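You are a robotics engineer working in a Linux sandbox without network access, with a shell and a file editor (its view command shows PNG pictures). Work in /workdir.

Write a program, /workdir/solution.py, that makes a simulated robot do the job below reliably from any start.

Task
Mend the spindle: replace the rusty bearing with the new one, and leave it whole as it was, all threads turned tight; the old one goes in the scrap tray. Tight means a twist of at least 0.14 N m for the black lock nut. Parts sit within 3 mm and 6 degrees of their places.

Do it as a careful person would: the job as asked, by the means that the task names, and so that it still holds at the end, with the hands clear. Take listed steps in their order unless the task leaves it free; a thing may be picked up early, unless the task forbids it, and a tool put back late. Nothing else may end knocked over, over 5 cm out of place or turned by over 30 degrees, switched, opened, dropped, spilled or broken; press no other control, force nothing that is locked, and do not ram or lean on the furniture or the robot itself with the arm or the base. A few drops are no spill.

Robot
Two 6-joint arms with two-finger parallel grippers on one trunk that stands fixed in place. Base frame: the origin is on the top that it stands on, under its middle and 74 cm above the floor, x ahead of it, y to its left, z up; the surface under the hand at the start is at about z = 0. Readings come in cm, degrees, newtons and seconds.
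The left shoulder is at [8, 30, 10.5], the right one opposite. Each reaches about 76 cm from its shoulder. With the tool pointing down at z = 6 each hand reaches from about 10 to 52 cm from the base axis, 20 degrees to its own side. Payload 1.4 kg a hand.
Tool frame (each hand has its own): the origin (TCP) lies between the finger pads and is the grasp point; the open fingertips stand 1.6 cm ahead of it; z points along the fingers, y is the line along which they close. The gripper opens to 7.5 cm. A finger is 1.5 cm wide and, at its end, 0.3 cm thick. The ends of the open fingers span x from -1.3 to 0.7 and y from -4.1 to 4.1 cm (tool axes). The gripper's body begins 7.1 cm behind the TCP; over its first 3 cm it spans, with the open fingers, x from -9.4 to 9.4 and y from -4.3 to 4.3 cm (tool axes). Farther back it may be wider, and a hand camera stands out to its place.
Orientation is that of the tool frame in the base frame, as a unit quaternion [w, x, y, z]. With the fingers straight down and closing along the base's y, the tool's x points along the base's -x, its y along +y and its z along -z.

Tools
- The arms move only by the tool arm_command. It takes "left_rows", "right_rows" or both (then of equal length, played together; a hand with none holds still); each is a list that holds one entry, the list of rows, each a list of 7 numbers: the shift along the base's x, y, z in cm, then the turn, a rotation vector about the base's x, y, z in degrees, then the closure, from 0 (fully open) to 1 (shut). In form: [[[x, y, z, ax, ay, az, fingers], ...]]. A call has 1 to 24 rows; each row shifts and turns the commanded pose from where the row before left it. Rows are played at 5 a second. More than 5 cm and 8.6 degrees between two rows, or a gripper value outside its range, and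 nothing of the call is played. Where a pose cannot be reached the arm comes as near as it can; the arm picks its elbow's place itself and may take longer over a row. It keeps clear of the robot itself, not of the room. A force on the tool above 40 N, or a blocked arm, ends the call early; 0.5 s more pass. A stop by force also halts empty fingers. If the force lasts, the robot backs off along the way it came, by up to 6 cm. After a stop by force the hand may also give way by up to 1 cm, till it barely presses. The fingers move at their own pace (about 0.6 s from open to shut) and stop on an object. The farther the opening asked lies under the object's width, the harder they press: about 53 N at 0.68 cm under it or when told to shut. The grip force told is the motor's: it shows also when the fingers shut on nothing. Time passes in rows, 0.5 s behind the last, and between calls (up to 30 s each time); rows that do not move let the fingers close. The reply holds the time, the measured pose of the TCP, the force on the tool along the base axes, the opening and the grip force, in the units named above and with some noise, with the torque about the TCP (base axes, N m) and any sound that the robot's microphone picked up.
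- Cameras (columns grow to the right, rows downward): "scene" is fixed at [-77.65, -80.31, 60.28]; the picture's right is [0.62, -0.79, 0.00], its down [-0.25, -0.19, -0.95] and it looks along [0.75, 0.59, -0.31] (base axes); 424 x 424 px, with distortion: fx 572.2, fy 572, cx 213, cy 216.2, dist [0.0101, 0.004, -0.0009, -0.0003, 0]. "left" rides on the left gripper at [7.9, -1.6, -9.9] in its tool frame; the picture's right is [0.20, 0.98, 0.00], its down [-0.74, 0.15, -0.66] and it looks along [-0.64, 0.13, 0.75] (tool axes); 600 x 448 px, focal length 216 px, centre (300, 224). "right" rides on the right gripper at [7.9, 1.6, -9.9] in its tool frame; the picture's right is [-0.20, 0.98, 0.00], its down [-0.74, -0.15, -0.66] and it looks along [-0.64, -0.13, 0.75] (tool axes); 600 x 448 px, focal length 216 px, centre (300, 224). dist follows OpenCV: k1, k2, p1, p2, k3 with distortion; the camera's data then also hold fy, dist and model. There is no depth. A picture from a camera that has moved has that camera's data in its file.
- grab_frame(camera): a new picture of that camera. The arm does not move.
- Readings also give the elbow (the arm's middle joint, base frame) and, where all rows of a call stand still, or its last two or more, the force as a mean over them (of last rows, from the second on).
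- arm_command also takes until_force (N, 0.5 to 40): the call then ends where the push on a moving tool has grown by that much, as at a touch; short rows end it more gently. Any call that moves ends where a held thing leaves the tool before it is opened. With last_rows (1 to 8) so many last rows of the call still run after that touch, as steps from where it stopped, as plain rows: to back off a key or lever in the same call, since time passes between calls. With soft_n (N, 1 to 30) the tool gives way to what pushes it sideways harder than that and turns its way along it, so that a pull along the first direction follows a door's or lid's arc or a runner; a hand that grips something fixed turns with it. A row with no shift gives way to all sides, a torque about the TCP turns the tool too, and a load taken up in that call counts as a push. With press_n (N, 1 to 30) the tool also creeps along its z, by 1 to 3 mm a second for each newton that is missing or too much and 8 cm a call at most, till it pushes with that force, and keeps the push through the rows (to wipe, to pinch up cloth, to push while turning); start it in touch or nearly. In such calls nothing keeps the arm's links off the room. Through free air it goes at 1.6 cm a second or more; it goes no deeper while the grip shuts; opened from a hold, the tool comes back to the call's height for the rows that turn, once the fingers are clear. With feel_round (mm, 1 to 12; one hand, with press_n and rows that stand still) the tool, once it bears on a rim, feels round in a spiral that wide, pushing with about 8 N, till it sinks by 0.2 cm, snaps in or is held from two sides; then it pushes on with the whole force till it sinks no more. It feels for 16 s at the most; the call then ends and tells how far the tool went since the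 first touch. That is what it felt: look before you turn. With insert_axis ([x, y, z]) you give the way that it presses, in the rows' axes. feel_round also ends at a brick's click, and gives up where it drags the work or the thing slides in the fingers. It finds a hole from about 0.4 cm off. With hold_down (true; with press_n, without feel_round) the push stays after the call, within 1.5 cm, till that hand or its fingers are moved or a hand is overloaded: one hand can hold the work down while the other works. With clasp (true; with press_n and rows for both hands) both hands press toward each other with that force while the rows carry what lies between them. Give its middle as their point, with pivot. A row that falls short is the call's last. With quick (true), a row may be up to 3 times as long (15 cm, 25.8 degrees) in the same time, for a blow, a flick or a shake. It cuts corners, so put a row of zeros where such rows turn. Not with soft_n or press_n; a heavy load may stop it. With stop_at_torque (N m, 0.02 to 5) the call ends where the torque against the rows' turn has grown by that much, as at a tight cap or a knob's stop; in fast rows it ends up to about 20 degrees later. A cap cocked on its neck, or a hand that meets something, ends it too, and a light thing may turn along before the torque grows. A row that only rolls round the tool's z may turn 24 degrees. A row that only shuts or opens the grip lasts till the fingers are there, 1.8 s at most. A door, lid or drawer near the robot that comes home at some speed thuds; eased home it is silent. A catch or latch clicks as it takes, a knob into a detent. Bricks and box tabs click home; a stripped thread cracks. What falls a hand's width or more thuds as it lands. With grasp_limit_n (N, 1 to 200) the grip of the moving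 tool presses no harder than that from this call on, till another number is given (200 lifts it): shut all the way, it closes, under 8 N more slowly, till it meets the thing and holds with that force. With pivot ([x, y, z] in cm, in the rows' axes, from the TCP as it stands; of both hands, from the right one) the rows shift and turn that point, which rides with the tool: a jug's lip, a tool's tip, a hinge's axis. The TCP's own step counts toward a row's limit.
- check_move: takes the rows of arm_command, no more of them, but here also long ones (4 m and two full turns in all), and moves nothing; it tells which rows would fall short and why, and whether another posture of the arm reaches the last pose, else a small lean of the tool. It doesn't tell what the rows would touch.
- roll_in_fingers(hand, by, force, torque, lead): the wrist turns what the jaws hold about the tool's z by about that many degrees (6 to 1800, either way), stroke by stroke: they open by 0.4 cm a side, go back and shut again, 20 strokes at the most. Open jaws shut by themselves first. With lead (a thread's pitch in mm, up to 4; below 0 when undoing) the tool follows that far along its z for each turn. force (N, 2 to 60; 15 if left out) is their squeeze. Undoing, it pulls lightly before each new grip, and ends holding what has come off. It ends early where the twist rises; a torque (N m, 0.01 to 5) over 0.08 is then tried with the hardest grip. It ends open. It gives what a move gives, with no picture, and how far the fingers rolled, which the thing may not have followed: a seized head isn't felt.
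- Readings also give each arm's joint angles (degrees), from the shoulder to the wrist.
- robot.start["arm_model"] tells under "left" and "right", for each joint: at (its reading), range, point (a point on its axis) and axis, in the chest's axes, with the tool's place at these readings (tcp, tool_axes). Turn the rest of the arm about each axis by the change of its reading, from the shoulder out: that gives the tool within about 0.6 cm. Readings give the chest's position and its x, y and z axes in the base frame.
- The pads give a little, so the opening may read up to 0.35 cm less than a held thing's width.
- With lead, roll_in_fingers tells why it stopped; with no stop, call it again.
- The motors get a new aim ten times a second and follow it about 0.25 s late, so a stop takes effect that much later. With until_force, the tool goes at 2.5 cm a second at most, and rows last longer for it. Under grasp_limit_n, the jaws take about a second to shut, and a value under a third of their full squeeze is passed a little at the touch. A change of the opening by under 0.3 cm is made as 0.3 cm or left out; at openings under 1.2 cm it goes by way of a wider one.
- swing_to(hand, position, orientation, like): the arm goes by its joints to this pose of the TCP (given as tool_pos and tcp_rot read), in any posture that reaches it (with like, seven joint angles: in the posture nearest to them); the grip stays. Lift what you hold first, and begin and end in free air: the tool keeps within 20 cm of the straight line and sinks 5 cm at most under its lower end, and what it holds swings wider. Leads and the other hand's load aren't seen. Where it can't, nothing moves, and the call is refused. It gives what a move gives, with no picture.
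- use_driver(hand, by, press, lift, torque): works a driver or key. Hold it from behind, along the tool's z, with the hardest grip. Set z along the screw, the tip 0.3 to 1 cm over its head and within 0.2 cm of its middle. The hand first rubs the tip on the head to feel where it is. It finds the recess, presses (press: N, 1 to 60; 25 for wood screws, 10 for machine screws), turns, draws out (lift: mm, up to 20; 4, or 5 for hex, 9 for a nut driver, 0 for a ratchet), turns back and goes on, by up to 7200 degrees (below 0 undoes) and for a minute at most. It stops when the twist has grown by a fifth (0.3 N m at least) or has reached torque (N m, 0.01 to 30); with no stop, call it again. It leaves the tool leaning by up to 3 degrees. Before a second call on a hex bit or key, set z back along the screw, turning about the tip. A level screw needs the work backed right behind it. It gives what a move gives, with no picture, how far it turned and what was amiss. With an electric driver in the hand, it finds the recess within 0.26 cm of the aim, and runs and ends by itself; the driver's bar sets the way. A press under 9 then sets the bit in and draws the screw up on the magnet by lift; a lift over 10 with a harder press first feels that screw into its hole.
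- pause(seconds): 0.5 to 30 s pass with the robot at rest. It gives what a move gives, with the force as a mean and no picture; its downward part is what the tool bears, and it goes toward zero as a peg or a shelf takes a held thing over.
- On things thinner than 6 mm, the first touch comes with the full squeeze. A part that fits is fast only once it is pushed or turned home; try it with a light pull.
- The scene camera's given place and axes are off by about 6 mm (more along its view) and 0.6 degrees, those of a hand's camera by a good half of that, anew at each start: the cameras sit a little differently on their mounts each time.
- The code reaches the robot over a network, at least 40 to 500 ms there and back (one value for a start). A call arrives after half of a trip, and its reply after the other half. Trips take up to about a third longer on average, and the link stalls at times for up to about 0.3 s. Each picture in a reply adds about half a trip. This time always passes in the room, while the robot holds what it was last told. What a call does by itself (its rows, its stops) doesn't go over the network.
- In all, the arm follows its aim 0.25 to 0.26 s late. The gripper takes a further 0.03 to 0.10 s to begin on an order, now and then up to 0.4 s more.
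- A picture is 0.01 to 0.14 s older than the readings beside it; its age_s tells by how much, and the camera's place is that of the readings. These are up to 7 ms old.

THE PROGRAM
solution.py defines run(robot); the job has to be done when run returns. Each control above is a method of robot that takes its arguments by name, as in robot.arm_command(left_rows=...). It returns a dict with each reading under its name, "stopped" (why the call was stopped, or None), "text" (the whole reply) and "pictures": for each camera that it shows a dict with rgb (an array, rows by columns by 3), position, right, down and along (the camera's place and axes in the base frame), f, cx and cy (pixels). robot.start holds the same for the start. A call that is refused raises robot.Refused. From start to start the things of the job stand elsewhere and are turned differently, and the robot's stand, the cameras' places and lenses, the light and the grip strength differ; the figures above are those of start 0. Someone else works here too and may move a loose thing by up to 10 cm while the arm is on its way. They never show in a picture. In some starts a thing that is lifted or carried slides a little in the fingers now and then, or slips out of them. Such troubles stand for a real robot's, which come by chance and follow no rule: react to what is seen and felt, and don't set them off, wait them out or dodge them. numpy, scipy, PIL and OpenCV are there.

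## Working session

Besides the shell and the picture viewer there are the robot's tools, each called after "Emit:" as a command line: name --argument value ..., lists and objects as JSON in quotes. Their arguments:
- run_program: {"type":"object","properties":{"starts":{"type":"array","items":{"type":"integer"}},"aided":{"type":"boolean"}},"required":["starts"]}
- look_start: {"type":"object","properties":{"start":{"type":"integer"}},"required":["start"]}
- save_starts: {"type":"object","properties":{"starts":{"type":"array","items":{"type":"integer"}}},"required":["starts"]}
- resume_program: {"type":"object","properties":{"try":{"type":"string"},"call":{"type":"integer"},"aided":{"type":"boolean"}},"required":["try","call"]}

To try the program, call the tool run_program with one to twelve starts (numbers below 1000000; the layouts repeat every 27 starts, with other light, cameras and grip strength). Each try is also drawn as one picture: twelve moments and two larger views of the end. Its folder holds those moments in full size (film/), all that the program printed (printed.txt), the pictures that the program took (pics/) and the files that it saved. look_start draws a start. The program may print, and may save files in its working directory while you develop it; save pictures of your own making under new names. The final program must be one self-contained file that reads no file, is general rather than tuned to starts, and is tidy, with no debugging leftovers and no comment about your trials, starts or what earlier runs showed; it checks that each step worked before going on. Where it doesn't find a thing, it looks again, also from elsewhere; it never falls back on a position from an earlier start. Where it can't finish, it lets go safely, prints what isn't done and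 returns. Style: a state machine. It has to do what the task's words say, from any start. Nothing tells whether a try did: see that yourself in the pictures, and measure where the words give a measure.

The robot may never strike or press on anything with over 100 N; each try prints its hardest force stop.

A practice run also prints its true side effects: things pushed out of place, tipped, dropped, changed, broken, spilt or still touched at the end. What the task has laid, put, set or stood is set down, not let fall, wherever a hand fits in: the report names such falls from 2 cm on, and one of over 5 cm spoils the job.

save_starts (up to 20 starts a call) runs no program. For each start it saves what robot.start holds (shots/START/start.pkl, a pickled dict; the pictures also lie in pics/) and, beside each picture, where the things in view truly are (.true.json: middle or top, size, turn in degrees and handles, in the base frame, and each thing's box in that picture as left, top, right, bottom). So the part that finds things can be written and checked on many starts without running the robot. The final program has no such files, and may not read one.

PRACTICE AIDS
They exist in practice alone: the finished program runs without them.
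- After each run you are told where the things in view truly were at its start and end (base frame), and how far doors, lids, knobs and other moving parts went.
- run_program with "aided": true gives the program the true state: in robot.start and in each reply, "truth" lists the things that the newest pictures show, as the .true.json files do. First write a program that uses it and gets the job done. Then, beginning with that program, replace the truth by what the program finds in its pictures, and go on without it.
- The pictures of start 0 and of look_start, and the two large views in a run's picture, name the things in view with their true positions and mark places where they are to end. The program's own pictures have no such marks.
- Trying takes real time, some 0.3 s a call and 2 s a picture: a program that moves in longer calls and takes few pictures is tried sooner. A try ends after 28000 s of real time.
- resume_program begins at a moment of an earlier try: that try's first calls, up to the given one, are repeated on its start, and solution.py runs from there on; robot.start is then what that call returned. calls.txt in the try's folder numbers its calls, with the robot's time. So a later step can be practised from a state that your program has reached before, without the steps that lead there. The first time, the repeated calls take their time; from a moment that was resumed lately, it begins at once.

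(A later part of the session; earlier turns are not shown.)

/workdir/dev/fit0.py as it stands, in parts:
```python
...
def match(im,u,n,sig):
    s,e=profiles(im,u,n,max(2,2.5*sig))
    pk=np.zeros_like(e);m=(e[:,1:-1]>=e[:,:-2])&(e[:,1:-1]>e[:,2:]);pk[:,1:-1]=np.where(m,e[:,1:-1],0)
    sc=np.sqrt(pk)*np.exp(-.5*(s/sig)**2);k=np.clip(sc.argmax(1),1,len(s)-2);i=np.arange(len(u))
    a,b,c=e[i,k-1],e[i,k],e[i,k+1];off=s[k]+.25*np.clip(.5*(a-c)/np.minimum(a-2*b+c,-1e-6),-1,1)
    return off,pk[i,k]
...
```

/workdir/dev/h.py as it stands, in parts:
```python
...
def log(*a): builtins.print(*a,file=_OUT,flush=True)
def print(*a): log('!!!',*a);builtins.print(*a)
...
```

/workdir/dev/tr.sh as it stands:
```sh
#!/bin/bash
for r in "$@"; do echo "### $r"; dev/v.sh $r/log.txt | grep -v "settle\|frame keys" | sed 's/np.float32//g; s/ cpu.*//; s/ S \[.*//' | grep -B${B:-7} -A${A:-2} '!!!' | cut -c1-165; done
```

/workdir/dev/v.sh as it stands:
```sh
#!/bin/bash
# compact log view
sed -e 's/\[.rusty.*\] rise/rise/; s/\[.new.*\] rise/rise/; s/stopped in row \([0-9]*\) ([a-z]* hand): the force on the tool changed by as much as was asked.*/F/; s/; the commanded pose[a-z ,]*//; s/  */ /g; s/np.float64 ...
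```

Emit:
run_program --starts '[167,168,169,170,171,172,173,174,175,176,177,178]' --aided false

```text
start 167: the program ran to its end; ended at 882 s after 508 calls; force stops 0; side effects: none; picture: runs/068_start167/film.png
truly, at the start (base frame, cm): new bearing middle [17.4, 18.2, 0.7], turned 57.0 degrees; steel spacer sleeve middle [14.0, 5.0, 9.3], turned -90.0 degrees; red bearing middle [14.0, 5.0, 10.6], turned -90.0 degrees; black flinger ring middle [14.0, 5.0, 11.7], turned -90.0 degrees; toothed pulley middle [14.0, 5.0, 12.9], turned -90.0 degrees; brass thrust collar middle [14.0, 5.0, 14.1], turned -90.0 degrees; black lock nut middle [14.0, 5.0, 15.2], turned -90.0 degrees; rusty bearing middle [14.0, 5.0, 7.9], turned -90.0 degrees; yellow-marked valve body middle [34.5, -43.0, 2.5], turned -90.0 degrees; oil can middle [47.0, 50.0, 9.3], turned -90.0 degrees; scrap tray middle [21.0, -25.0, 1.5], turned -90.0 degrees; leaflet middle [45.5, 0.4, 13.3], turned -92.0 degrees
truly, at the end (base frame, cm): new bearing middle [14.0, 5.0, 7.9], turned -3.0 degrees; steel spacer sleeve middle [14.0, 5.0, 9.3], turned -87.0 degrees; red bearing middle [14.0, 5.0, 10.6], turned -89.0 degrees; black flinger ring middle [14.0, 5.0, 11.7], turned -87.0 degrees; toothed pulley middle [14.0, 5.0, 12.9], turned -88.0 degrees; brass thrust collar middle [14.0, 5.0, 14.1], turned -89.0 degrees; black lock nut middle [14.0, 5.0, 15.2], turned 155.0 degrees; rusty bearing middle [20.7, -25.0, 1.1], turned 176.0 degrees; scrap top [21.0, -25.0, 0.4], turned -90.0 degrees; scrap tray middle [21.0, -25.0, 1.5], turned -90.0 degrees; yellow-marked valve body middle [34.5, -43.0, 2.5], turned -90.0 degrees; oil can middle [47.0, 50.0, 9.3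], turned -90.0 degrees; leaflet middle [45.5, 0.4, 13.3], turned -92.0 degrees
take_off: the spacer sleeve has left the fingers
The spindle is mended and the rusty bearing is in the scrap tray.

start 168: the program ran to its end; ended at 910 s after 533 calls; force stops 0; side effects: none; picture: runs/068_start168/film.png
truly, at the start (base frame, cm): new bearing middle [20.1, 17.6, 0.7], turned 180.0 degrees; steel spacer sleeve middle [14.0, -5.0, 9.3], turned -90.0 degrees; red bearing middle [14.0, -5.0, 10.6], turned -90.0 degrees; black flinger ring middle [14.0, -5.0, 11.7], turned -90.0 degrees; toothed pulley middle [14.0, -5.0, 12.9], turned -90.0 degrees; brass thrust collar middle [14.0, -5.0, 14.1], turned -90.0 degrees; black lock nut middle [14.0, -5.0, 15.2], turned -90.0 degrees; rusty bearing middle [14.0, -5.0, 7.9], turned -90.0 degrees; scrap top [21.0, -35.0, 0.4], turned -90.0 degrees; oil can middle [47.0, 40.0, 9.3], turned -90.0 degrees; scrap tray middle [21.0, -35.0, 1.5], turned -90.0 degrees; yellow-marked valve body middle [34.5, -53.0, 2.5], turned -90.0 degrees; leaflet middle [45.5, -4.2, 13.3], turned -82.0 degrees
truly, at the end (base frame, cm): new bearing middle [14.0, -5.0, 7.9], turned 123.0 degrees; steel spacer sleeve middle [14.0, -5.0, 9.3], turned -91.0 degrees; red bearing middle [14.0, -5.0, 10.6], turned -91.0 degrees; black flinger ring middle [14.0, -5.0, 11.7], turned -93.0 degrees; toothed pulley middle [14.0, -5.0, 12.9], turned -90.0 degrees; brass thrust collar middle [14.0, -5.0, 14.1], turned -90.0 degrees; black lock nut middle [14.0, -5.0, 15.2], turned 165.0 degrees; rusty bearing middle [20.9, -35.0, 1.1], turned 153.0 degrees; scrap top [21.0, -35.0, 0.4], turned -90.0 degrees; scrap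 tray middle [21.0, -35.0, 1.5], turned -90.0 degrees; oil can middle [47.0, 40.0, 9.3], turned -90.0 degrees; yellow-marked valve body middle [34.5, -53.0, 2.5], turned -90.0 degrees; leaflet middle [45.5, -4.2, 13.3], turned -82.0 degrees
The spindle is mended and the rusty bearing is in the scrap tray.

start 169: the program ran to its end; ended at 1062 s after 514 calls; force stops 0; side effects: none; picture: runs/068_start169/film.png
truly, at the start (base frame, cm): new bearing middle [17.6, 7.9, 0.7], turned -54.0 degrees; steel spacer sleeve middle [14.0, -10.0, 9.3], turned -90.0 degrees; red bearing middle [14.0, -10.0, 10.6], turned -90.0 degrees; black flinger ring middle [14.0, -10.0, 11.7], turned -90.0 degrees; toothed pulley middle [14.0, -10.0, 12.9], turned -90.0 degrees; brass thrust collar middle [14.0, -10.0, 14.1], turned -90.0 degrees; black lock nut middle [14.0, -10.0, 15.2], turned -90.0 degrees; rusty bearing middle [14.0, -10.0, 7.9], turned -90.0 degrees; scrap top [21.0, -40.0, 0.4], turned -90.0 degrees; oil can middle [47.0, 35.0, 9.3], turned -90.0 degrees; scrap tray middle [21.0, -40.0, 1.5], turned -90.0 degrees; leaflet middle [47.7, -4.0, 13.3], turned -79.0 degrees; yellow-marked valve body middle [34.5, -58.0, 2.5], turned -90.0 degrees
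truly, at the end (base frame, cm): new bearing middle [14.0, -10.0, 7.9], turned -68.0 degrees; steel spacer sleeve middle [14.0, -10.0, 9.3], turned -93.0 degrees; red bearing middle [14.0, -10.0, 10.6], turned -93.0 degrees; black flinger ring middle [14.0, -10.0, 11.7], turned -94.0 degrees; toothed pulley middle [14.0, -10.0, 12.9], turned -92.0 degrees; brass thrust collar middle [14.0, -10.0, 14.1], turned -91.0 degrees; black lock nut middle [14.0, -10.0, 15.2], turned 167.0 degrees; rusty bearing middle [20.4, -40.1, 1.1], turned 148.0 degrees; scrap top [21.0, -40.0, 0.4], turned -90.0 degrees; scrap tray middle [21.0, -40.0, 1.5], turned -90.0 degrees; oil can middle [47.0, 35.0, 9.3], turned -90.0 degrees; yellow-marked valve body middle [34.5, -58.0, 2.5], turned -90.0 degrees; leaflet middle [47.7, -4.0, 13.3], turned -79.0 degrees
The spindle is mended and the rusty bearing is in the scrap tray.

start 170: the program ran to its end; ended at 963 s after 564 calls; force stops 0; side effects: none; picture: runs/068_start170/film.png
truly, at the start (base frame, cm): new bearing middle [22.5, 5.6, 0.7], turned -17.0 degrees; steel spacer sleeve middle [14.0, -5.0, 9.3], turned -90.0 degrees; red bearing middle [14.0, -5.0, 10.6], turned -90.0 degrees; black flinger ring middle [14.0, -5.0, 11.7], turned -90.0 degrees; toothed pulley middle [14.0, -5.0, 12.9], turned -90.0 degrees; brass thrust collar middle [14.0, -5.0, 14.1], turned -90.0 degrees; black lock nut middle [14.0, -5.0, 15.2], turned -90.0 degrees; rusty bearing middle [14.0, -5.0, 7.9], turned -90.0 degrees; scrap top [21.0, -35.0, 0.4], turned -90.0 degrees; oil can middle [47.0, 40.0, 9.3], turned -90.0 degrees; scrap tray middle [21.0, -35.0, 1.5], turned -90.0 degrees; yellow-marked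 valve body middle [34.5, -53.0, 2.5], turned -90.0 degrees; leaflet middle [46.6, -3.9, 13.3], turned -79.0 degrees
truly, at the end (base frame, cm): new bearing middle [14.0, -5.0, 7.9], turned -33.0 degrees; steel spacer sleeve middle [14.0, -5.0, 9.3], turned -93.0 degrees; red bearing middle [14.0, -5.0, 10.6], turned -108.0 degrees; black flinger ring middle [14.0, -5.0, 11.7], turned -108.0 degrees; toothed pulley middle [14.0, -5.0, 12.9], turned -113.0 degrees; brass thrust collar middle [14.0, -5.0, 14.1], turned -111.0 degrees; black lock nut middle [14.0, -5.0, 15.2], turned 171.0 degrees; rusty bearing middle [20.7, -35.1, 1.1], turned 152.0 degrees; scrap top [21.0, -35.0, 0.4], turned -90.0 degrees; scrap tray middle [21.0, -35.0, 1.5], turned -90.0 degrees; oil can middle [47.0, 40.0, 9.3], turned -90.0 degrees; yellow-marked valve body middle [34.5, -53.0, 2.5], turned -90.0 degrees; leaflet middle [46.6, -3.9, 13.3], turned -79.0 degrees
take_off: the toothed pulley has left the fingers
pick: the new bearing has left the fingers
The spindle is mended and the rusty bearing is in the scrap tray.

start 171: the program ran to its end; ended at 1032 s after 515 calls; force stops 0; side effects: none; picture: runs/068_start171/film.png
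truly, at the start (base frame, cm): new bearing middle [10.5, 15.0, 0.7], turned -56.0 degrees; steel spacer sleeve middle [14.0, -5.0, 9.3], turned -90.0 degrees; red bearing middle [14.0, -5.0, 10.6], turned -90.0 degrees; black flinger ring middle [14.0, -5.0, 11.7], turned -90.0 degrees; toothed pulley middle [14.0, -5.0, 12.9], turned -90.0 degrees; brass thrust collar middle [14.0, -5.0, 14.1], turned -90.0 degrees; black lock nut middle [14.0, -5.0, 15.2], turned -90.0 degrees; rusty bearing middle [14.0, -5.0, 7.9], turned -90.0 degrees; oil can middle [47.0, 40.0, 9.3], turned -90.0 degrees; scrap tray middle [21.0, -35.0, 1.5], turned -90.0 degrees; yellow-marked valve body middle [34.5, -53.0, 2.5], turned -90.0 degrees; leaflet middle [41.5, 3.0, 13.3], turned -94.0 degrees
truly, at the end (base frame, cm): new bearing middle [14.0, -5.0, 7.9], turned -95.0 degrees; steel spacer sleeve middle [14.0, -5.0, 9.3], turned -90.0 degrees; red bearing middle [14.0, -5.0, 10.6], turned -90.0 degrees; black flinger ring middle [14.0, -5.0, 11.7], turned -90.0 degrees; toothed pulley middle [14.0, -5.0, 12.9], turned -92.0 degrees; brass thrust collar middle [14.0, -5.0, 14.1], turned -91.0 degrees; black lock nut middle [14.0, -5.0, 15.2], turned 162.0 degrees; rusty bearing middle [20.6, -35.1, 1.1], turned 144.0 degrees; scrap top [21.0, -35.0, 0.4], turned -90.0 degrees; scrap tray middle [21.0, -35.0, 1.5], turned -90.0 degrees; yellow-marked valve body middle [34.5, -53.0, 2.5], turned -90.0 degrees; leaflet middle [41.5, 3.0, 13.3], turned -94.0 degrees
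take_off: the fingers did not get round the flinger ring
The spindle is mended and the rusty bearing is in the scrap tray.

start 172: the program ran to its end; ended at 967 s after 529 calls; force stops 0; side effects: none; picture: runs/068_start172/film.png
truly, at the start (base frame, cm): new bearing middle [27.1, 1.3, 0.7], turned -159.0 degrees; steel spacer sleeve middle [14.0, -5.0, 9.3], turned -90.0 degrees; red bearing middle [14.0, -5.0, 10.6], turned -90.0 degrees; black flinger ring middle [14.0, -5.0, 11.7], turned -90.0 degrees; toothed pulley middle [14.0, -5.0, 12.9], turned -90.0 degrees; brass thrust collar middle [14.0, -5.0, 14.1], turned -90.0 degrees; black lock nut middle [14.0, -5.0, 15.2], turned -90.0 degrees; rusty bearing middle [14.0, -5.0, 7.9], turned -90.0 degrees; scrap top [21.0, -35.0, 0.4], turned -90.0 degrees; oil can middle [47.0, 40.0, 9.3], turned -90.0 degrees; scrap tray middle [21.0, -35.0, 1.5], turned -90.0 degrees; yellow-marked valve body middle [34.5, -53.0, 2.5], turned -90.0 degrees; leaflet middle [45.3, -4.5, 13.3], turned -83.0 degrees
truly, at the end (base frame, cm): new bearing middle [14.0, -5.0, 7.9], turned -151.0 degrees; steel spacer sleeve middle [14.0, -5.0, 9.3], turned -87.0 degrees; red bearing middle [14.0, -5.0, 10.6], turned -87.0 degrees; black flinger ring middle [14.0, -5.0, 11.7], turned -88.0 degrees; toothed pulley middle [14.0, -5.0, 12.9], turned -88.0 degrees; brass thrust collar middle [14.0, -5.0, 14.1], turned -105.0 degrees; black lock nut middle [14.0, -5.0, 15.2], turned 156.0 degrees; rusty bearing middle [20.7, -35.3, 1.1], turned 157.0 degrees; scrap top [21.0, -35.0, 0.4], turned -90.0 degrees; scrap tray middle [21.0, -35.0, 1.5], turned -90.0 degrees; oil can middle [47.0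, 40.0, 9.3], turned -90.0 degrees; yellow-marked valve body middle [34.5, -53.0, 2.5], turned -90.0 degrees; leaflet middle [45.3, -4.5, 13.3], turned -83.0 degrees
pick: the thrust collar is not where it was
The spindle is mended and the rusty bearing is in the scrap tray.

start 173: the program ran to its end; ended at 875 s after 509 calls; force stops 0; side effects: none; picture: runs/068_start173/film.png
truly, at the start (base frame, cm): new bearing middle [21.2, 34.8, 0.7], turned -89.0 degrees; steel spacer sleeve middle [14.0, 5.0, 9.3], turned -90.0 degrees; red bearing middle [14.0, 5.0, 10.6], turned -90.0 degrees; black flinger ring middle [14.0, 5.0, 11.7], turned -90.0 degrees; toothed pulley middle [14.0, 5.0, 12.9], turned -90.0 degrees; brass thrust collar middle [14.0, 5.0, 14.1], turned -90.0 degrees; black lock nut middle [14.0, 5.0, 15.2], turned -90.0 degrees; rusty bearing middle [14.0, 5.0, 7.9], turned -90.0 degrees; scrap top [21.0, -25.0, 0.4], turned -90.0 degrees; scrap tray middle [21.0, -25.0, 1.5], turned -90.0 degrees; yellow-marked valve body middle [34.5, -43.0, 2.5], turned -90.0 degrees; oil can middle [47.0, 50.0, 9.3], turned -90.0 degrees; leaflet middle [46.7, -3.8, 13.3], turned -97.0 degrees
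truly, at the end (base frame, cm): new bearing middle [14.0, 5.0, 7.9], turned 147.0 degrees; black flinger ring middle [14.0, 5.0, 11.7], turned -89.0 degrees; toothed pulley middle [14.0, 5.0, 12.9], turned -89.0 degrees; brass thrust collar middle [14.0, 5.0, 14.1], turned -85.0 degrees; black lock nut middle [14.0, 5.0, 15.2], turned 149.0 degrees; rusty bearing middle [21.0, -25.2, 1.1], turned -170.0 degrees; scrap top [21.0, -25.0, 0.4], turned -90.0 degrees; scrap tray middle [21.0, -25.0, 1.5], turned -90.0 degrees; yellow-marked valve body middle [34.5, -43.0, 2.5], turned -90.0 degrees; oil can middle [47.0, 50.0, 9.3], turned -90.0 degrees; leaflet middle [46.7, -3.8, 13.3], turned -97.0 degrees
pick: the lock nut has left the fingers
The spindle is mended and the rusty bearing is in the scrap tray.

start 174: the program ran to its end; ended at 1307 s after 646 calls; force stops 0; side effects: none; picture: runs/068_start174/film.png
truly, at the start (base frame, cm): new bearing middle [13.7, 23.9, 0.7], turned -85.0 degrees; steel spacer sleeve middle [14.0, 5.0, 9.3], turned -90.0 degrees; red bearing middle [14.0, 5.0, 10.6], turned -90.0 degrees; black flinger ring middle [14.0, 5.0, 11.7], turned -90.0 degrees; toothed pulley middle [14.0, 5.0, 12.9], turned -90.0 degrees; brass thrust collar middle [14.0, 5.0, 14.1], turned -90.0 degrees; black lock nut middle [14.0, 5.0, 15.2], turned -90.0 degrees; rusty bearing middle [14.0, 5.0, 7.9], turned -90.0 degrees; scrap top [21.0, -25.0, 0.4], turned -90.0 degrees; yellow-marked valve body middle [34.5, -43.0, 2.5], turned -90.0 degrees; leaflet middle [44.9, 17.0, 13.3], turned -92.0 degrees; scrap tray middle [21.0, -25.0, 1.5], turned -90.0 degrees; oil can middle [47.0, 50.0, 9.3], turned -90.0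 degrees
truly, at the end (base frame, cm): new bearing middle [14.0, 5.0, 7.9], turned -150.0 degrees; steel spacer sleeve middle [14.0, 5.0, 9.3], turned -87.0 degrees; red bearing middle [14.0, 5.0, 10.6], turned -89.0 degrees; black flinger ring middle [14.0, 5.0, 11.7], turned -88.0 degrees; toothed pulley middle [14.0, 5.0, 12.9], turned -88.0 degrees; brass thrust collar middle [14.0, 5.0, 14.1], turned -87.0 degrees; black lock nut middle [14.0, 5.0, 15.2], turned 169.0 degrees; rusty bearing middle [20.8, -24.9, 1.1], turned -168.0 degrees; scrap top [21.0, -25.0, 0.4], turned -90.0 degrees; scrap tray middle [21.0, -25.0, 1.5], turned -90.0 degrees; yellow-marked valve body middle [34.5, -43.0, 2.5], turned -90.0 degrees; leaflet middle [44.9, 17.0, 13.3], turned -92.0 degrees; oil can middle [47.0, 50.0, 9.3], turned -90.0 degrees
put_on: the spacer sleeve does not go down the shaft
The spindle is mended and the rusty bearing is in the scrap tray.

start 175: the program ran to its end; ended at 954 s after 517 calls; force stops 0; side effects: none; picture: runs/068_start175/film.png
truly, at the start (base frame, cm): new bearing middle [16.7, 19.4, 0.7], turned -171.0 degrees; steel spacer sleeve middle [14.0, 5.0, 9.3], turned -90.0 degrees; red bearing middle [14.0, 5.0, 10.6], turned -90.0 degrees; black flinger ring middle [14.0, 5.0, 11.7], turned -90.0 degrees; toothed pulley middle [14.0, 5.0, 12.9], turned -90.0 degrees; brass thrust collar middle [14.0, 5.0, 14.1], turned -90.0 degrees; black lock nut middle [14.0, 5.0, 15.2], turned -90.0 degrees; rusty bearing middle [14.0, 5.0, 7.9], turned -90.0 degrees; scrap top [21.0, -25.0, 0.4], turned -90.0 degrees; yellow-marked valve body middle [34.5, -43.0, 2.5], turned -90.0 degrees; scrap tray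 middle [21.0, -25.0, 1.5], turned -90.0 degrees; oil can middle [47.0, 50.0, 9.3], turned -90.0 degrees; leaflet middle [42.0, -5.2, 13.3], turned -100.0 degrees
truly, at the end (base frame, cm): new bearing middle [14.0, 5.0, 7.9], turned 124.0 degrees; steel spacer sleeve middle [14.0, 5.0, 9.3], turned -89.0 degrees; red bearing middle [14.0, 5.0, 10.6], turned -89.0 degrees; black flinger ring middle [14.0, 5.0, 11.7], turned -88.0 degrees; toothed pulley middle [14.0, 5.0, 12.9], turned -88.0 degrees; brass thrust collar middle [14.0, 5.0, 14.1], turned -89.0 degrees; black lock nut middle [14.0, 5.0, 15.2], turned 170.0 degrees; rusty bearing middle [20.8, -25.1, 1.1], turned 175.0 degrees; scrap top [21.0, -25.0, 0.4], turned -90.0 degrees; scrap tray middle [21.0, -25.0, 1.5], turned -90.0 degrees; yellow-marked valve body middle [34.5, -43.0, 2.5], turned -90.0 degrees; leaflet middle [42.0, -5.2, 13.3], turned -100.0 degrees; oil can middle [47.0, 50.0, 9.3], turned -90.0 degrees
The spindle is mended and the rusty bearing is in the scrap tray.

start 176: the program ran to its end; ended at 944 s after 505 calls; force stops 0; side effects: none; picture: runs/068_start176/film.png
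truly, at the start (base frame, cm): new bearing middle [9.6, 12.6, 0.7], turned 36.0 degrees; steel spacer sleeve middle [14.0, -5.0, 9.3], turned -90.0 degrees; red bearing middle [14.0, -5.0, 10.6], turned -90.0 degrees; black flinger ring middle [14.0, -5.0, 11.7], turned -90.0 degrees; toothed pulley middle [14.0, -5.0, 12.9], turned -90.0 degrees; brass thrust collar middle [14.0, -5.0, 14.1], turned -90.0 degrees; black lock nut middle [14.0, -5.0, 15.2], turned -90.0 degrees; rusty bearing middle [14.0, -5.0, 7.9], turned -90.0 degrees; scrap top [21.0, -35.0, 0.4], turned -90.0 degrees; oil can middle [47.0, 40.0, 9.3], turned -90.0 degrees; scrap tray middle [21.0, -35.0, 1.5], turned -90.0 degrees; yellow-marked valve body middle [34.5, -53.0, 2.5], turned -90.0 degrees; leaflet middle [45.0, -3.7, 13.3], turned -89.0 degrees
truly, at the end (base frame, cm): new bearing middle [14.0, -5.0, 7.9], turned 15.0 degrees; steel spacer sleeve middle [14.0, -5.0, 9.3], turned -90.0 degrees; red bearing middle [14.0, -5.0, 10.6], turned -89.0 degrees; black flinger ring middle [14.0, -5.0, 11.7], turned -89.0 degrees; toothed pulley middle [14.0, -5.0, 12.9], turned -89.0 degrees; brass thrust collar middle [14.0, -5.0, 14.1], turned -91.0 degrees; black lock nut middle [14.0, -5.0, 15.2], turned 169.0 degrees; rusty bearing middle [20.8, -35.1, 1.1], turned 161.0 degrees; scrap top [21.0, -35.0, 0.4], turned -90.0 degrees; scrap tray middle [21.0, -35.0, 1.5], turned -90.0 degrees; oil can middle [47.0, 40.0, 9.3], turned -90.0 degrees; yellow-marked valve body middle [34.5, -53.0, 2.5], turned -90.0 degrees; leaflet middle [45.0, -3.7, 13.3], turned -89.0 degrees
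The spindle is mended and the rusty bearing is in the scrap tray.

start 177: the program ran to its end; ended at 928 s after 510 calls; force stops 0; side effects: none; picture: runs/068_start177/film.png
truly, at the start (base frame, cm): new bearing middle [16.0, 13.8, 0.7], turned -159.0 degrees; steel spacer sleeve middle [14.0, -5.0, 9.3], turned -90.0 degrees; red bearing middle [14.0, -5.0, 10.6], turned -90.0 degrees; black flinger ring middle [14.0, -5.0, 11.7], turned -90.0 degrees; toothed pulley middle [14.0, -5.0, 12.9], turned -90.0 degrees; brass thrust collar middle [14.0, -5.0, 14.1], turned -90.0 degrees; black lock nut middle [14.0, -5.0, 15.2], turned -90.0 degrees; rusty bearing middle [14.0, -5.0, 7.9], turned -90.0 degrees; scrap top [21.0, -35.0, 0.4], turned -90.0 degrees; oil can middle [47.0, 40.0, 9.3], turned -90.0 degrees; scrap tray middle [21.0, -35.0, 1.5], turned -90.0 degrees; yellow-marked valve body middle [34.5, -53.0, 2.5], turned -90.0 degrees; leaflet middle [44.7, 0.4, 13.3], turned -90.0 degrees
truly, at the end (base frame, cm): new bearing middle [14.0, -5.0, 7.9], turned 163.0 degrees; steel spacer sleeve middle [14.0, -5.0, 9.3], turned -90.0 degrees; red bearing middle [14.0, -5.0, 10.6], turned -91.0 degrees; black flinger ring middle [14.0, -5.0, 11.7], turned -91.0 degrees; toothed pulley middle [14.0, -5.0, 12.9], turned -92.0 degrees; brass thrust collar middle [14.0, -5.0, 14.1], turned -92.0 degrees; black lock nut middle [14.0, -5.0, 15.2], turned 165.0 degrees; rusty bearing middle [20.7, -35.2, 1.1], turned 141.0 degrees; scrap top [21.0, -35.0, 0.4], turned -90.0 degrees; scrap tray middle [21.0, -35.0, 1.5], turned -90.0 degrees; yellow-marked valve body middle [34.5, -53.0, 2.5], turned -90.0 degrees; leaflet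 middle [44.7, 0.4, 13.3], turned -90.0 degrees
The spindle is mended and the rusty bearing is in the scrap tray.

start 178: the program ran to its end; ended at 864 s after 509 calls; force stops 0; side effects: none; picture: runs/068_start178/film.png
truly, at the start (base frame, cm): new bearing middle [20.6, 15.5, 0.7], turned -5.0 degrees; steel spacer sleeve middle [14.0, 5.0, 9.3], turned -90.0 degrees; red bearing middle [14.0, 5.0, 10.6], turned -90.0 degrees; black flinger ring middle [14.0, 5.0, 11.7], turned -90.0 degrees; toothed pulley middle [14.0, 5.0, 12.9], turned -90.0 degrees; brass thrust collar middle [14.0, 5.0, 14.1], turned -90.0 degrees; black lock nut middle [14.0, 5.0, 15.2], turned -90.0 degrees; rusty bearing middle [14.0, 5.0, 7.9], turned -90.0 degrees; yellow-marked valve body middle [34.5, -43.0, 2.5], turned -90.0 degrees; oil can middle [47.0, 50.0, 9.3], turned -90.0 degrees; scrap tray middle [21.0, -25.0, 1.5], turned -90.0 degrees; leaflet middle [47.4, -0.3, 13.3], turned -92.0 degrees
truly, at the end (base frame, cm): new bearing middle [14.0, 5.0, 7.9], turned -53.0 degrees; steel spacer sleeve middle [14.0, 5.0, 9.3], turned -88.0 degrees; red bearing middle [14.0, 5.0, 10.6], turned -89.0 degrees; black flinger ring middle [14.0, 5.0, 11.7], turned -88.0 degrees; toothed pulley middle [14.0, 5.0, 12.9], turned -89.0 degrees; brass thrust collar middle [14.0, 5.0, 14.1], turned -89.0 degrees; black lock nut middle [14.0, 5.0, 15.2], turned 169.0 degrees; rusty bearing middle [20.7, -24.9, 1.1], turned 176.0 degrees; scrap top [21.0, -25.0, 0.4], turned -90.0 degrees; scrap tray middle [21.0, -25.0, 1.5], turned -90.0 degrees; yellow-marked valve body middle [34.5, -43.0, 2.5], turned -90.0 degrees; oil can middle [47.0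, 50.0, 9.3], turned -90.0 degrees; leaflet middle [47.4, -0.3, 13.3], turned -92.0 degrees
The spindle is mended and the rusty bearing is in the scrap tray.
```

```bash
cd /workdir && B=26 A=22 dev/tr.sh runs/068_start174 | cut -c1-220; B=8 A=12 dev/tr.sh runs/068_start171 | cut -c1-220; grep -c "feel" runs/068*/log.txt | tr '\n' ' '; grep -c "feel" runs/064*/log.txt | tr '\n' ' '
```

```text
### runs/068_start174
 slide 325 True None miss [-0.01 0.07 -0.01] load-S [0. 0.06 11.88] lag [0.43 -0.04 -0.63] F [-0.4 -0.8 1.5] w 4.52/50
 slide 326 True None miss [-0.11 0.01 -0.05] load-S [-0.11 0.02 10.63] lag [0.17 -0.02 -0.61] F [0.3 0.5 1.6] w 4.52/50
 slide 327 True None miss [-0.05 -0.02 -0.02] load-S [-0.07 -0.02 9.41] lag [0.36 0.07 -0.59] F [-0.3 -1.3 1.1] w 4.52/49
 slide 328 True None miss [-0.14 0. 0.13] load-S [-0.15 -0. 8.34] lag [0.25 0.02 -0.72] F [1.1 0.3 1.1] w 4.52/50
 slide 329 True None miss [-0.06 -0.02 0.22] load-S [-0.07 -0.03 7.37] lag [0.39 0.1 -0.91] F [1. -2.4 6.5] w 4.52/49
 release load-S [-0.07 -0.03 7.37] lag [0.39 0.1 -0.91] F [1. -2.4 6.5] w 4.52/49 lag6 0.5 Tz -0.04
 spindle 333 True sup 0.72/428 [0.01 -0. 0.02 -0.03 0.01 0.07]
 shaft 333 new bearing [0. 0. 7.25] rate 0.80 
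== pick call 333 t 725.8 left rise 0.00 load None
 plan (25, (0.0)) call 334
 match 337 spacer sleeve [30.39 48.81 -0.16] from [30.43 48.84 0.56] rate 0.77 sup 0.79/90 
 match 339 spacer sleeve [30.57 48.74 -0.17] from [30.39 48.81 0.54] rate 0.71 sup 0.70/90 
 slide 343 True 12 miss [-0.34 -0.15 0.] tcp [29.82 48.27 1.77] lag [0.09 0.23 -0.42] F [-0.3 -0.7 5.3] w 4.83/0
 grip spacer sleeve dw -0.18 [-0.13 -0. 1.36] pitch 25.2
 held 351 True rate 0.64 sup 0.65/69 [0.1 0.02 0.08 -0.46] p [-0.26 0.02 1.33] pitch 24.7 load [30.06 48.73 2.3] lag [0.55 0.25 1.03] F [-0.6 0.5 -2.5] w 2.82/50 
== put_on call 351 t 754.0 left rise 0.00 load spacer sleeve
 spindle 354 True sup 0.79/480 [-0.01 0. -0. 0.08 -0.08 -0.06]
 held 354 True rate 0.68 sup 0.77/70 [-0.19 -0.01 -0.26 -1.58] p [0.02 0.01 1.49] pitch 23.2 load-S [-0.53 0.03 17.28] lag [0.26 -0.22 0.41] F [-0.9 2.3 -3.] w 2.79/
 spindle 358 True sup 0.79/464 [-0.06 -0.01 0.01 0.06 0.02 -0.15]
 held 358 True rate 0.71 sup 0.80/71 [0.07 -0.01 -0.05 -0.27] p [-0.02 -0.01 1.56] pitch 22.9 load-S [-0.06 -0.11 16.59] lag [0.25 0.53 0.63] F [-0.3 -1.3 -2.3] w 2.
 slide 364 True None miss [0.06 -0.46 0.91] load-S [0.08 -0.55 16.18] lag [0.31 0.56 -0.9] F [-0.5 -1.7 8.] w 2.79/49
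 feel 0.25 load-S [0.2 -0.42 16.17] lag [0.17 0.47 -0.4] F [-1.4 1.4 0.4] w 2.79/49
 slide 366 True None miss [0.16 -0.42 1.13] load-S [0.18 -0.49 16.12] lag [-0.03 0.27 -1.77] F [-1.1 -0.1 12.6] w 2.79/49
 feel 0.33 load-S [0.21 -0.53 16.17] lag [0.15 0.09 -0.36] F [-2.4 3.1 1.2] w 2.79/49
 slide 368 True None miss [0.16 -0.48 1.13] load-S [0.18 -0.55 16.12] lag [0.02 0.35 -1.77] F [-1.9 1.2 11.6] w 2.79/49
 feel 0.41 load-S [0.07 -0.7 16.16] lag [0.1 0.2 -0.35] F [-2.2 2.1 -0.7] w 2.79/49
!!! put_on: the spacer sleeve does not go down the shaft
== recover call 369 t 797.6 left rise 0.00 load spacer sleeve
 slide 370 True 16 miss [0.16 -0.26 -0.36] load-S [0.15 -0.25 16.74] lag [0.12 0.36 0.27] F [-2. 2.2 -3.5] w 2.79/49
== put_on call 372 t 801.7 left rise 0.00 load spacer sleeve
 spindle 374 True sup 0.76/482 [0.01 -0.03 -0.02 0.02 -0.13 0.02]
 held 374 True rate 0.67 sup 0.75/72 [0.06 -0.01 -0.04 0.81] p [-0.06 -0.02 1.62] pitch 23.7 load-S [0.06 -0.13 17.86] lag [-0.08 0.39 0.64] F [1.1 0.3 -2.9] w 2.79/
 spindle 380 True sup 0.79/463 [-0.04 0.01 0.01 0.05 0.04 -0.1]
 held 380 True rate 0.66 sup 0.81/72 [0.02 0. -0.01 -0.12] p [-0.07 -0.01 1.64] pitch 23.6 load-S [0.03 -0.23 16.8] lag [0.28 0.33 -0.07] F [1.1 -2.7 2.4] w 2.79/49 
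 slide 382 True None miss [0.12 0.04 0.05] load-S [0.12 0.04 15.11] lag [0.23 0.2 -0.05] F [0. -1.8 1.2] w 2.79/49
 slide 383 True None miss [-0.11 -0.03 0.04] load-S [-0.12 -0.03 13.95] lag [0.08 0.15 -0.1] F [1.2 -4.8 3.4] w 2.79/48
 slide 384 True None miss [-0.03 0.01 -0.19] load-S [-0.03 0.02 12.56] lag [0.26 0.19 0.09] F [0.1 -3.4 2.] w 2.79/49
 slide 385 True None miss [-0.02 0. 0.1] load-S [-0.02 -0.01 11.47] lag [0.28 0.18 -0.01] F [-0.8 -2.7 2.3] w 2.79/49
 slide 386 True None miss [-0.02 -0.02 -0.22] load-S [-0.03 -0.01 10.04] lag [0.25 0.15 -0.25] F [-0.9 -0.4 2.3] w 2.79/49
 slide 387 True None miss [-0.08 -0.03 -0.05] load-S [-0.08 -0.03 8.8] lag [0.37 0.21 -0.03] F [0.7 -1.9 2.5] w 2.79/49
 release load-S [-0.08 -0.03 8.8] lag [0.37 0.21 -0.03] F [0.7 -1.9 2.5] w 2.79/49 lag6 -0.5 Tz -0.02
 spindle 391 True sup 0.76/516 [0.02 0.01 0.02 0.04 -0.14 -0.01]
 shaft 391 spacer sleeve [0. 0. 8.55] rate 0.74 
== pick call 391 t 831.0 left rise 0.00 load None
 plan (25, (0.0)) call 392
 match 395 red bearing [15.68 53.26 0.08] from [15.83 53.21 0.73] rate 0.83 sup 0.74/178 
 match 397 red bearing [15.79 53.23 0.08] from [15.68 53.26 0.68] rate 0.80 sup 0.66/178 
 slide 401 True 12 miss [-0.14 -0.41 0.] tcp [15.45 52.34 1.92] lag [-0.19 0.38 -0.43] F [-0.4 -1.9 7.1] w 5.98/0
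 grip red bearing dw -0.19 [-0.21 -0. 1.49] pitch 24.5
--
 stroke 219 True rise 0.63 tcp-S [-0.19 0.15 16.1] lag [0.17 -0.17 -0.08] F [-0.4 -2.8 5.6] w 3.67/33 Tz 0.07
 release tcp-S [-0.19 0.15 16.1] lag [0.17 -0.17 -0.08] F [-0.4 -2.8 5.6] w 3.67/33 lag6 -0.9 Tz 0.07
 spindle 591 True sup 0.62/705 [0.08 -0.12 -0.14 0.32 0.17 0.09]
 shaft 591 lock nut [0. 0.08 15.2] rate 0.61 
 stroke 219 True rise 0.51 tcp-S [-0.14 0.07 16.23] lag [0.12 -0.1 0.01] F [-2.5 -1.3 3.4] w 3.60/22 Tz 0.11
 stroke 219 True rise 0.42 tcp-S [-0.11 0.11 16.52] lag [0.32 -0.1 -0.29] F [-1.7 -2.4 6.2] w 3.64/26 Tz 0.05
 stroke 219 True rise 0.33 tcp-S [-0.25 0.11 16.01] lag [0.15 -0.14 0.07] F [-0.8 -1.8 2.] w 3.71/34 Tz 0.14
 release tcp-S [-0.25 0.11 16.01] lag [0.15 -0.14 0.07] F [-0.8 -1.8 2.] w 3.71/34 lag6 -0.5 Tz 0.14
 spindle 604 True sup 0.65/699 [0.1 -0.06 -0.09 0.22 0.17 0.22]
 shaft 604 lock nut [-0.08 0.08 14.9] rate 0.67 
 stroke 219 True rise 0.21 tcp-S [-0.15 0.08 16.] lag [0.37 -0.07 0.08] F [-2. -2.2 3.2] w 3.60/21 Tz 0.11
 stroke 219 True rise 0.12 tcp-S [-0.23 0.11 15.82] lag [0.16 -0.13 0.12] F [-1.5 -2.3 3.7] w 3.67/32 Tz 0.07
 stroke 219 True rise 0.03 tcp-S [-0.28 0.16 15.86] lag [0.16 0.32 0.02] F [-0.3 -3.1 4.5] w 3.71/33 Tz 0.09
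 release tcp-S [-0.28 0.16 15.86] lag [0.16 0.32 0.02] F [-0.3 -3.1 4.5] w 3.71/33 lag6 -0.5 Tz 0.09
 spindle 618 True sup 0.62/693 [0.09 -0.13 -0.13 0.2 0.1 0.06]
 shaft 618 lock nut [-0.08 0.08 14.55] rate 0.60 
 STOP 621 stopped in row 24 (left hand): the torque grew by the amount asked[]
 stroke 173 False rise 0.00 tcp-S [-0.3 -0.08 15.81] lag [0. 0. 0.] F [0.2 2.2 0.] w 3.60/22 Tz -0.13
 release tcp-S [-0.3 -0.08 15.81] lag [0. 0. 0.] F [0.2 2.2 0.] w 3.60/22 lag6 0.0 Tz -0.13
 spindle 624 True sup 0.68/699 [0.1 -0.02 -0.02 0.08 0.14 0.25]
 shaft 624 lock nut [-0.08 0. 14.55] rate 0.73 
== tighten call 624 t 1270.0 left rise 0.00 load None
 release tcp-S [-0.14 0.19 15.83] lag [0.14 -0.19 0.09] F [-2.3 4.9 0.] w 3.67/54 lag6 -3.3 Tz 0.49
 spindle 643 True sup 0.71/698 [0.02 -0.19 -0.01 -0.24 -0.43 0.23]
 shaft 643 lock nut [0. 0. 14.5] rate 0.75 
== finish call 645 t 1303.3 left rise 0.00 load None
!!! The spindle is mended and the rusty bearing is in the scrap tray.
END call 646 t 1307.2 pics 122
### runs/068_start171
 release load [27.96 42.03 -0.27] lag [-0.01 -0.12 -0.47] F [-2. -2.3 1.] w 4.37/51 lag6 -1.1 Tz 0.01
 match 138 toothed pulley [27.79 42. -0.2] from [27.96 42.03 0.53] rate 0.92 sup 0.78/112 
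== take_off call 138 t 339.6 left rise 0.00 load None
 spindle 141 True sup 0.76/549 [0.01 -0.02 -0.03 0.13 -0.06 -0.01]
 shaft 141 flinger ring [0. 0. 11.2] rate 0.75 
 slide 142 True 15 miss [0.36 -0.21 -0.34] tcp-S [0.24 0.29 14.04] lag [-0.06 0.3 0.66] F [0.8 -3.8 1.4] w 6.47/0
 spindle 143 True sup 0.75/573 [-0.03 -0.03 -0.09 0.03 0.02 -0.18]
 slide 146 True 12 miss [0.01 -0.23 -0.22] tcp-S [-0.11 0.28 12.77] lag [-0.35 0.17 0.37] F [1.1 -3.5 2.5] w 6.47/0
!!! take_off: the fingers did not get round the flinger ring
== recover call 150 t 361.0 left rise 0.00 load None
== take_off call 153 t 366.6 left rise 0.00 load None
 spindle 155 True sup 0.72/541 [0.04 -0.03 -0.04 0.11 -0.08 0.12]
 shaft 155 flinger ring [0. 0. 11.2] rate 0.74 
 slide 156 True 15 miss [0.01 0.05 0.26] tcp-S [-0.11 0.56 14.65] lag [-0.29 -0.09 0.08] F [1.2 -3.3 2.4] w 6.47/0
 spindle 157 True sup 0.75/576 [0.05 0.01 -0.06 0.05 0.01 -0.01]
 slide 159 True 12 miss [0.07 0.15 -0.03] tcp-S [-0.05 0.66 12.96] lag [0.04 -0.17 -0.63] F [0.7 -0.6 1.5] w 6.47/0
 grip flinger ring dw -0.27 [-0.05 0. 1.42] pitch 24.9
 slide 162 True 16 miss [0.13 0.09 -0.24] load-S [0.13 0.1 16.86] lag [-0.08 -0.15 -0.13] F [-1.1 4.4 -2.4] w 4.73/51
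 held 163 True rate 0.73 sup 0.74/98 [-0.01 0.01 0.05 -1.09] p [-0.06 0.01 1.37] pitch 23.8 load-S [0.13 0.1 16.91] lag [-0.08 -0.15 -0.13] F [-1.1 4.4 -2.4] w 4.73/
== park call 163 t 381.6 left rise 0.00 load flinger ring
 plan (array([23. , 48.5, 0.]), (0.0)) call 164
--
 release tcp-S [-0.22 0.01 15.82] lag [0. 0. 0.] F [-0.5 -2.1 0.3] w 3.64/34 lag6 0.0 Tz -0.03
 spindle 501 True sup 0.67/673 [-0.04 0.08 -0.06 -0.07 -0.06 -0.17]
 shaft 501 lock nut [0. 0. 14.55] rate 0.73 
== tighten call 501 t 1006.8 right rise 0.00 load None
 release tcp-S [0.17 -0.09 15.87] lag [-0.17 0.09 0.05] F [-0.6 -3.2 0.9] w 3.64/58 lag6 4.5 Tz 0.57
 spindle 512 True sup 0.74/705 [0.05 0.01 -0.05 -0.44 0.17 0.02]
 shaft 512 lock nut [0. 0. 14.6] rate 0.75 
== finish call 514 t 1027.8 right rise 0.00 load None
!!! The spindle is mended and the rusty bearing is in the scrap tray.
END call 515 t 1031.6 pics 109
runs/068_start167/log.txt:0 runs/068_start168/log.txt:2 runs/068_start169/log.txt:1 runs/068_start170/log.txt:1 runs/068_start171/log.txt:0 runs/068_start172/log.txt:0 runs/068_start173/log.txt:1 runs/068_start174/log.txt:3 runs/068_start175/log.txt:0 runs/068_start176/log.txt:3 runs/068_start177/log.txt:1 runs/068_start178/log.txt:1 runs/064_start154/log.txt:1 runs/064_start155/log.txt:0 runs/064_start156/log.txt:1 runs/064_start157/log.txt:0 runs/064_start158/log.txt:1 runs/064_start159/log.txt:6 runs/064_start161/log.txt:0 runs/064_start162/log.txt:0 runs/064_start163/log.txt:1 runs/064_start164/log.txt:0 runs/064_start165/log.txt:1 runs/064_start166/log.txt:1 
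```

```bash
cd /workdir && python3 - <<'E'
import glob,re,numpy as np,collections
np.set_printoptions(precision=2,suppress=True,linewidth=200)
D=collections.defaultdict(list);lost=collections.Counter();runs=0
for f in sorted(glob.glob('runs/0[2-6]*/log.txt')):
    T=open(f).read()
    if '== retract' not in T: continue
    runs+=1
    L=T.split('\n');part=None;seq=[];out=[];st=''
    for l in L:
        m=re.match(r'== (\S+)',l)
        if m: st=m.group(1)
        m=re.match(r'   grip (.*?) dw \S+ \[(.*?)\] pitch (\S+)',l)
        if m:
            if seq: out.append((part,seq))
            part=m.group(1);seq=[np.array(m.group(2).split(),float)]
        m=re.match(r'   held (\d+) True .*?sup \S+ \[(.*?)\] p \[(.*?)\] pitch (\S+)(.*)',l)
        if m and seq: seq.append(np.array(m.group(3).split(),float))
        m=re.match(r'   spans (.*) \S+$',l)
        if m and st=='recover': lost[m.group(1)]+=1
    if seq: out.append((part,seq))
    for part,seq in out:
        if len(seq)>2: D[part].append((seq[-1]-seq[1])[[0,2]]@[.42,.91])
print(runs,lost)
for p,v in D.items():
    v=np.sort(v);print(p,len(v),np.median(v).round(2),v[-6:])
E
```

```text
117 Counter({'lock nut': 23, 'thrust collar': 22, 'spacer sleeve': 22, 'toothed pulley': 22, 'red bearing': 21, 'flinger ring': 20, 'new bearing': 13, 'rusty bearing': 10})
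lock nut 203 0.03 [0.1  0.1  0.11 0.12 0.15 0.17]
thrust collar 203 -0.01 [0.07 0.07 0.08 0.09 0.09 0.09]
toothed pulley 201 0.01 [0.32 0.4  0.43 0.45 0.51 0.56]
flinger ring 202 0.0 [0.06 0.06 0.07 0.07 0.09 0.14]
red bearing 201 0.0 [0.27 0.29 0.34 0.38 0.57 0.66]
spacer sleeve 201 -0.01 [0.1  0.23 0.29 0.35 0.36 0.49]
rusty bearing 104 -0.0 [0.17 0.21 0.23 0.28 0.28 0.3 ]
new bearing 121 -0.01 [0.06 0.15 0.25 0.32 0.45 0.72]
```

```bash
cd /workdir && sed -n 1,40p src/a_geometry.py; sed -n 1,40p src/b_shapes.py; grep -n "#" src/*.py | grep -v "# ---" | sed 's/.*#/#/' | cut -c1-120 | tr '\n' ';' | cut -c1-3000
```

```text
"""Mend the spindle: strip it, scrap the rusty bearing, fit the new one and build it up again.

Lengths are in cm and angles in degrees. The arms' readings are not exact, so each hand camera is
located against the spindle, which calibrates that arm; parts are found by fitting their edges.
"""
from collections import Counter, namedtuple
from contextlib import suppress
from functools import cached_property
from itertools import cycle, product

import cv2
import numpy as np
from scipy.spatial import ConvexHull
from scipy.spatial.transform import Rotation

UP = np.array([0., 0., 1.])


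# ---------------------------------------------------------------------------------- geometry

def turn(vector):
    """Rotation matrix of a rotation vector in degrees."""
    return cv2.Rodrigues(np.radians(np.asarray(vector, float)))[0]


def turn_vector(matrix):
    return np.degrees(Rotation.from_matrix(matrix).as_rotvec())


def unit(v):
    return v / (np.linalg.norm(v, axis=-1, keepdims=True) + 1e-12)


def bearing_of(v):
    return np.degrees(np.arctan2(v[1], v[0]))


def span(a, b):
    """The distance between two points, seen from above."""
    return np.hypot(a[..., 0] - b[..., 0], a[..., 1] - b[..., 1])


# ------------------------------------------------------------------------------------ shapes

# seat: the height of its underside on the spindle. band: the radii between which its top face has its colour.
# gap: how far above its underside the fingertips hold it.
Part = namedtuple("Part", "name radius height seat bore colour band gap")
RUSTY = Part("rusty bearing", 2.35, 1.4, 7.2, 1.02, "black", (1.42, 1.98), .5)
NEW = Part("new bearing", 2.35, 1.4, 7.2, 1.02, "blue", (1.42, 1.98), .45)
SLEEVE = Part("spacer sleeve", 1.5, 1.4, 8.6, 1.04, "grey", (1.1, 1.45), .25)
RED = Part("red bearing", 2.1, 1.2, 10.0, 1.02, "red", (1.42, 1.73), .15)
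FLINGER = Part("flinger ring", 2.5, 0.9, 11.2, 1.04, "black", (1.1, 2.45), .1)
PULLEY = Part("toothed pulley", 2.3, 1.6, 12.1, 1.04, "grey", (1.1, 2.25), .55)
COLLAR = Part("thrust collar", 1.6, 0.8, 13.7, 1.04, "brass", (1.1, 1.55), .15)
NUT = Part("lock nut", 1.88, 1.2, 14.6, 0.84, "black", (0.9, 1.8), .15)
MENDED = [NEW, SLEEVE, RED, FLINGER, PULLEY, COLLAR, NUT]
COLOURS = dict(bench=(78, 110, 100), blue=(29, 70, 140), red=(115, 32, 28), brass=(130, 115, 68),
               black=(32, 34, 37), grey=(98, 110, 118))
SHAFT_STEP, SHAFT_TOP = 14.4, 16.0
THREAD_PITCH, THREAD_LENGTH = .15, .9
PLATE = np.array([5.2, 6.24, 1.07])              # half length, half width and height
TRAY, TRAY_FLOOR = np.array([5.5, 7., 3.]), .4

# Corners of one finger in the tool frame, y counted outward from its pad.
FINGER = dict(far_tip=(-.64, -.04, 1.41), tip=(.52, 0, 1.56), outer_tip=(.54, .26, 1.61), knee=(.54, .74, -1.13),
              shoulder=(.54, 2.32, -4.91), far_root=(-4.95, .2, -3.23))


def slab(p, d, low, high):
    """Where the lines p + t d lie between low and high."""
    d = np.where(np.abs(d) < 1e-9, 1e-9, d)
    a, b = (low - p) / d, (high - p) / d
    return np.minimum(a, b), np.maximum(a, b)


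def circle_edge(x, y, z, radius, count):
    a = np.linspace(0, 2 * np.pi, count, endpoint=False)
    return (np.c_[x + radius * np.cos(a), y + radius * np.sin(a), 0 * a + z],
            np.c_[-np.sin(a), np.cos(a), 0 * a])

# seat: the height of its underside on the spindle. band: the radii between which its top face has its colour.;# gap: how far above its underside the fingertips hold it.;# half length, half width and height;# Corners of one finger in the tool frame, y counted outward from its pad.;# how far the joints trail their commands;# the height at which a held part clears the shaft;# the reaches between which the arm swings round;# where it is;# poses;# moves;# fingers;# camera;# it slides straight down;# the pose of each loose part's middle, and the tray's;# a pipe fitting's ports look much like these two;# the less the tool leans, the farther its body stands out;# the tool's lean that keeps the gripper's body off the shaft;# half of one stroke on the nut;# N m that the nut is tightened with, beyond the wrist's friction;# how often one step may fail;# how many states the whole job may pass through;# rise: of the top part, above its seat;# parts to look for, and those on spots chosen for them;# what the states share;# the bare shaft looks much like the sleeve;# states;
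```

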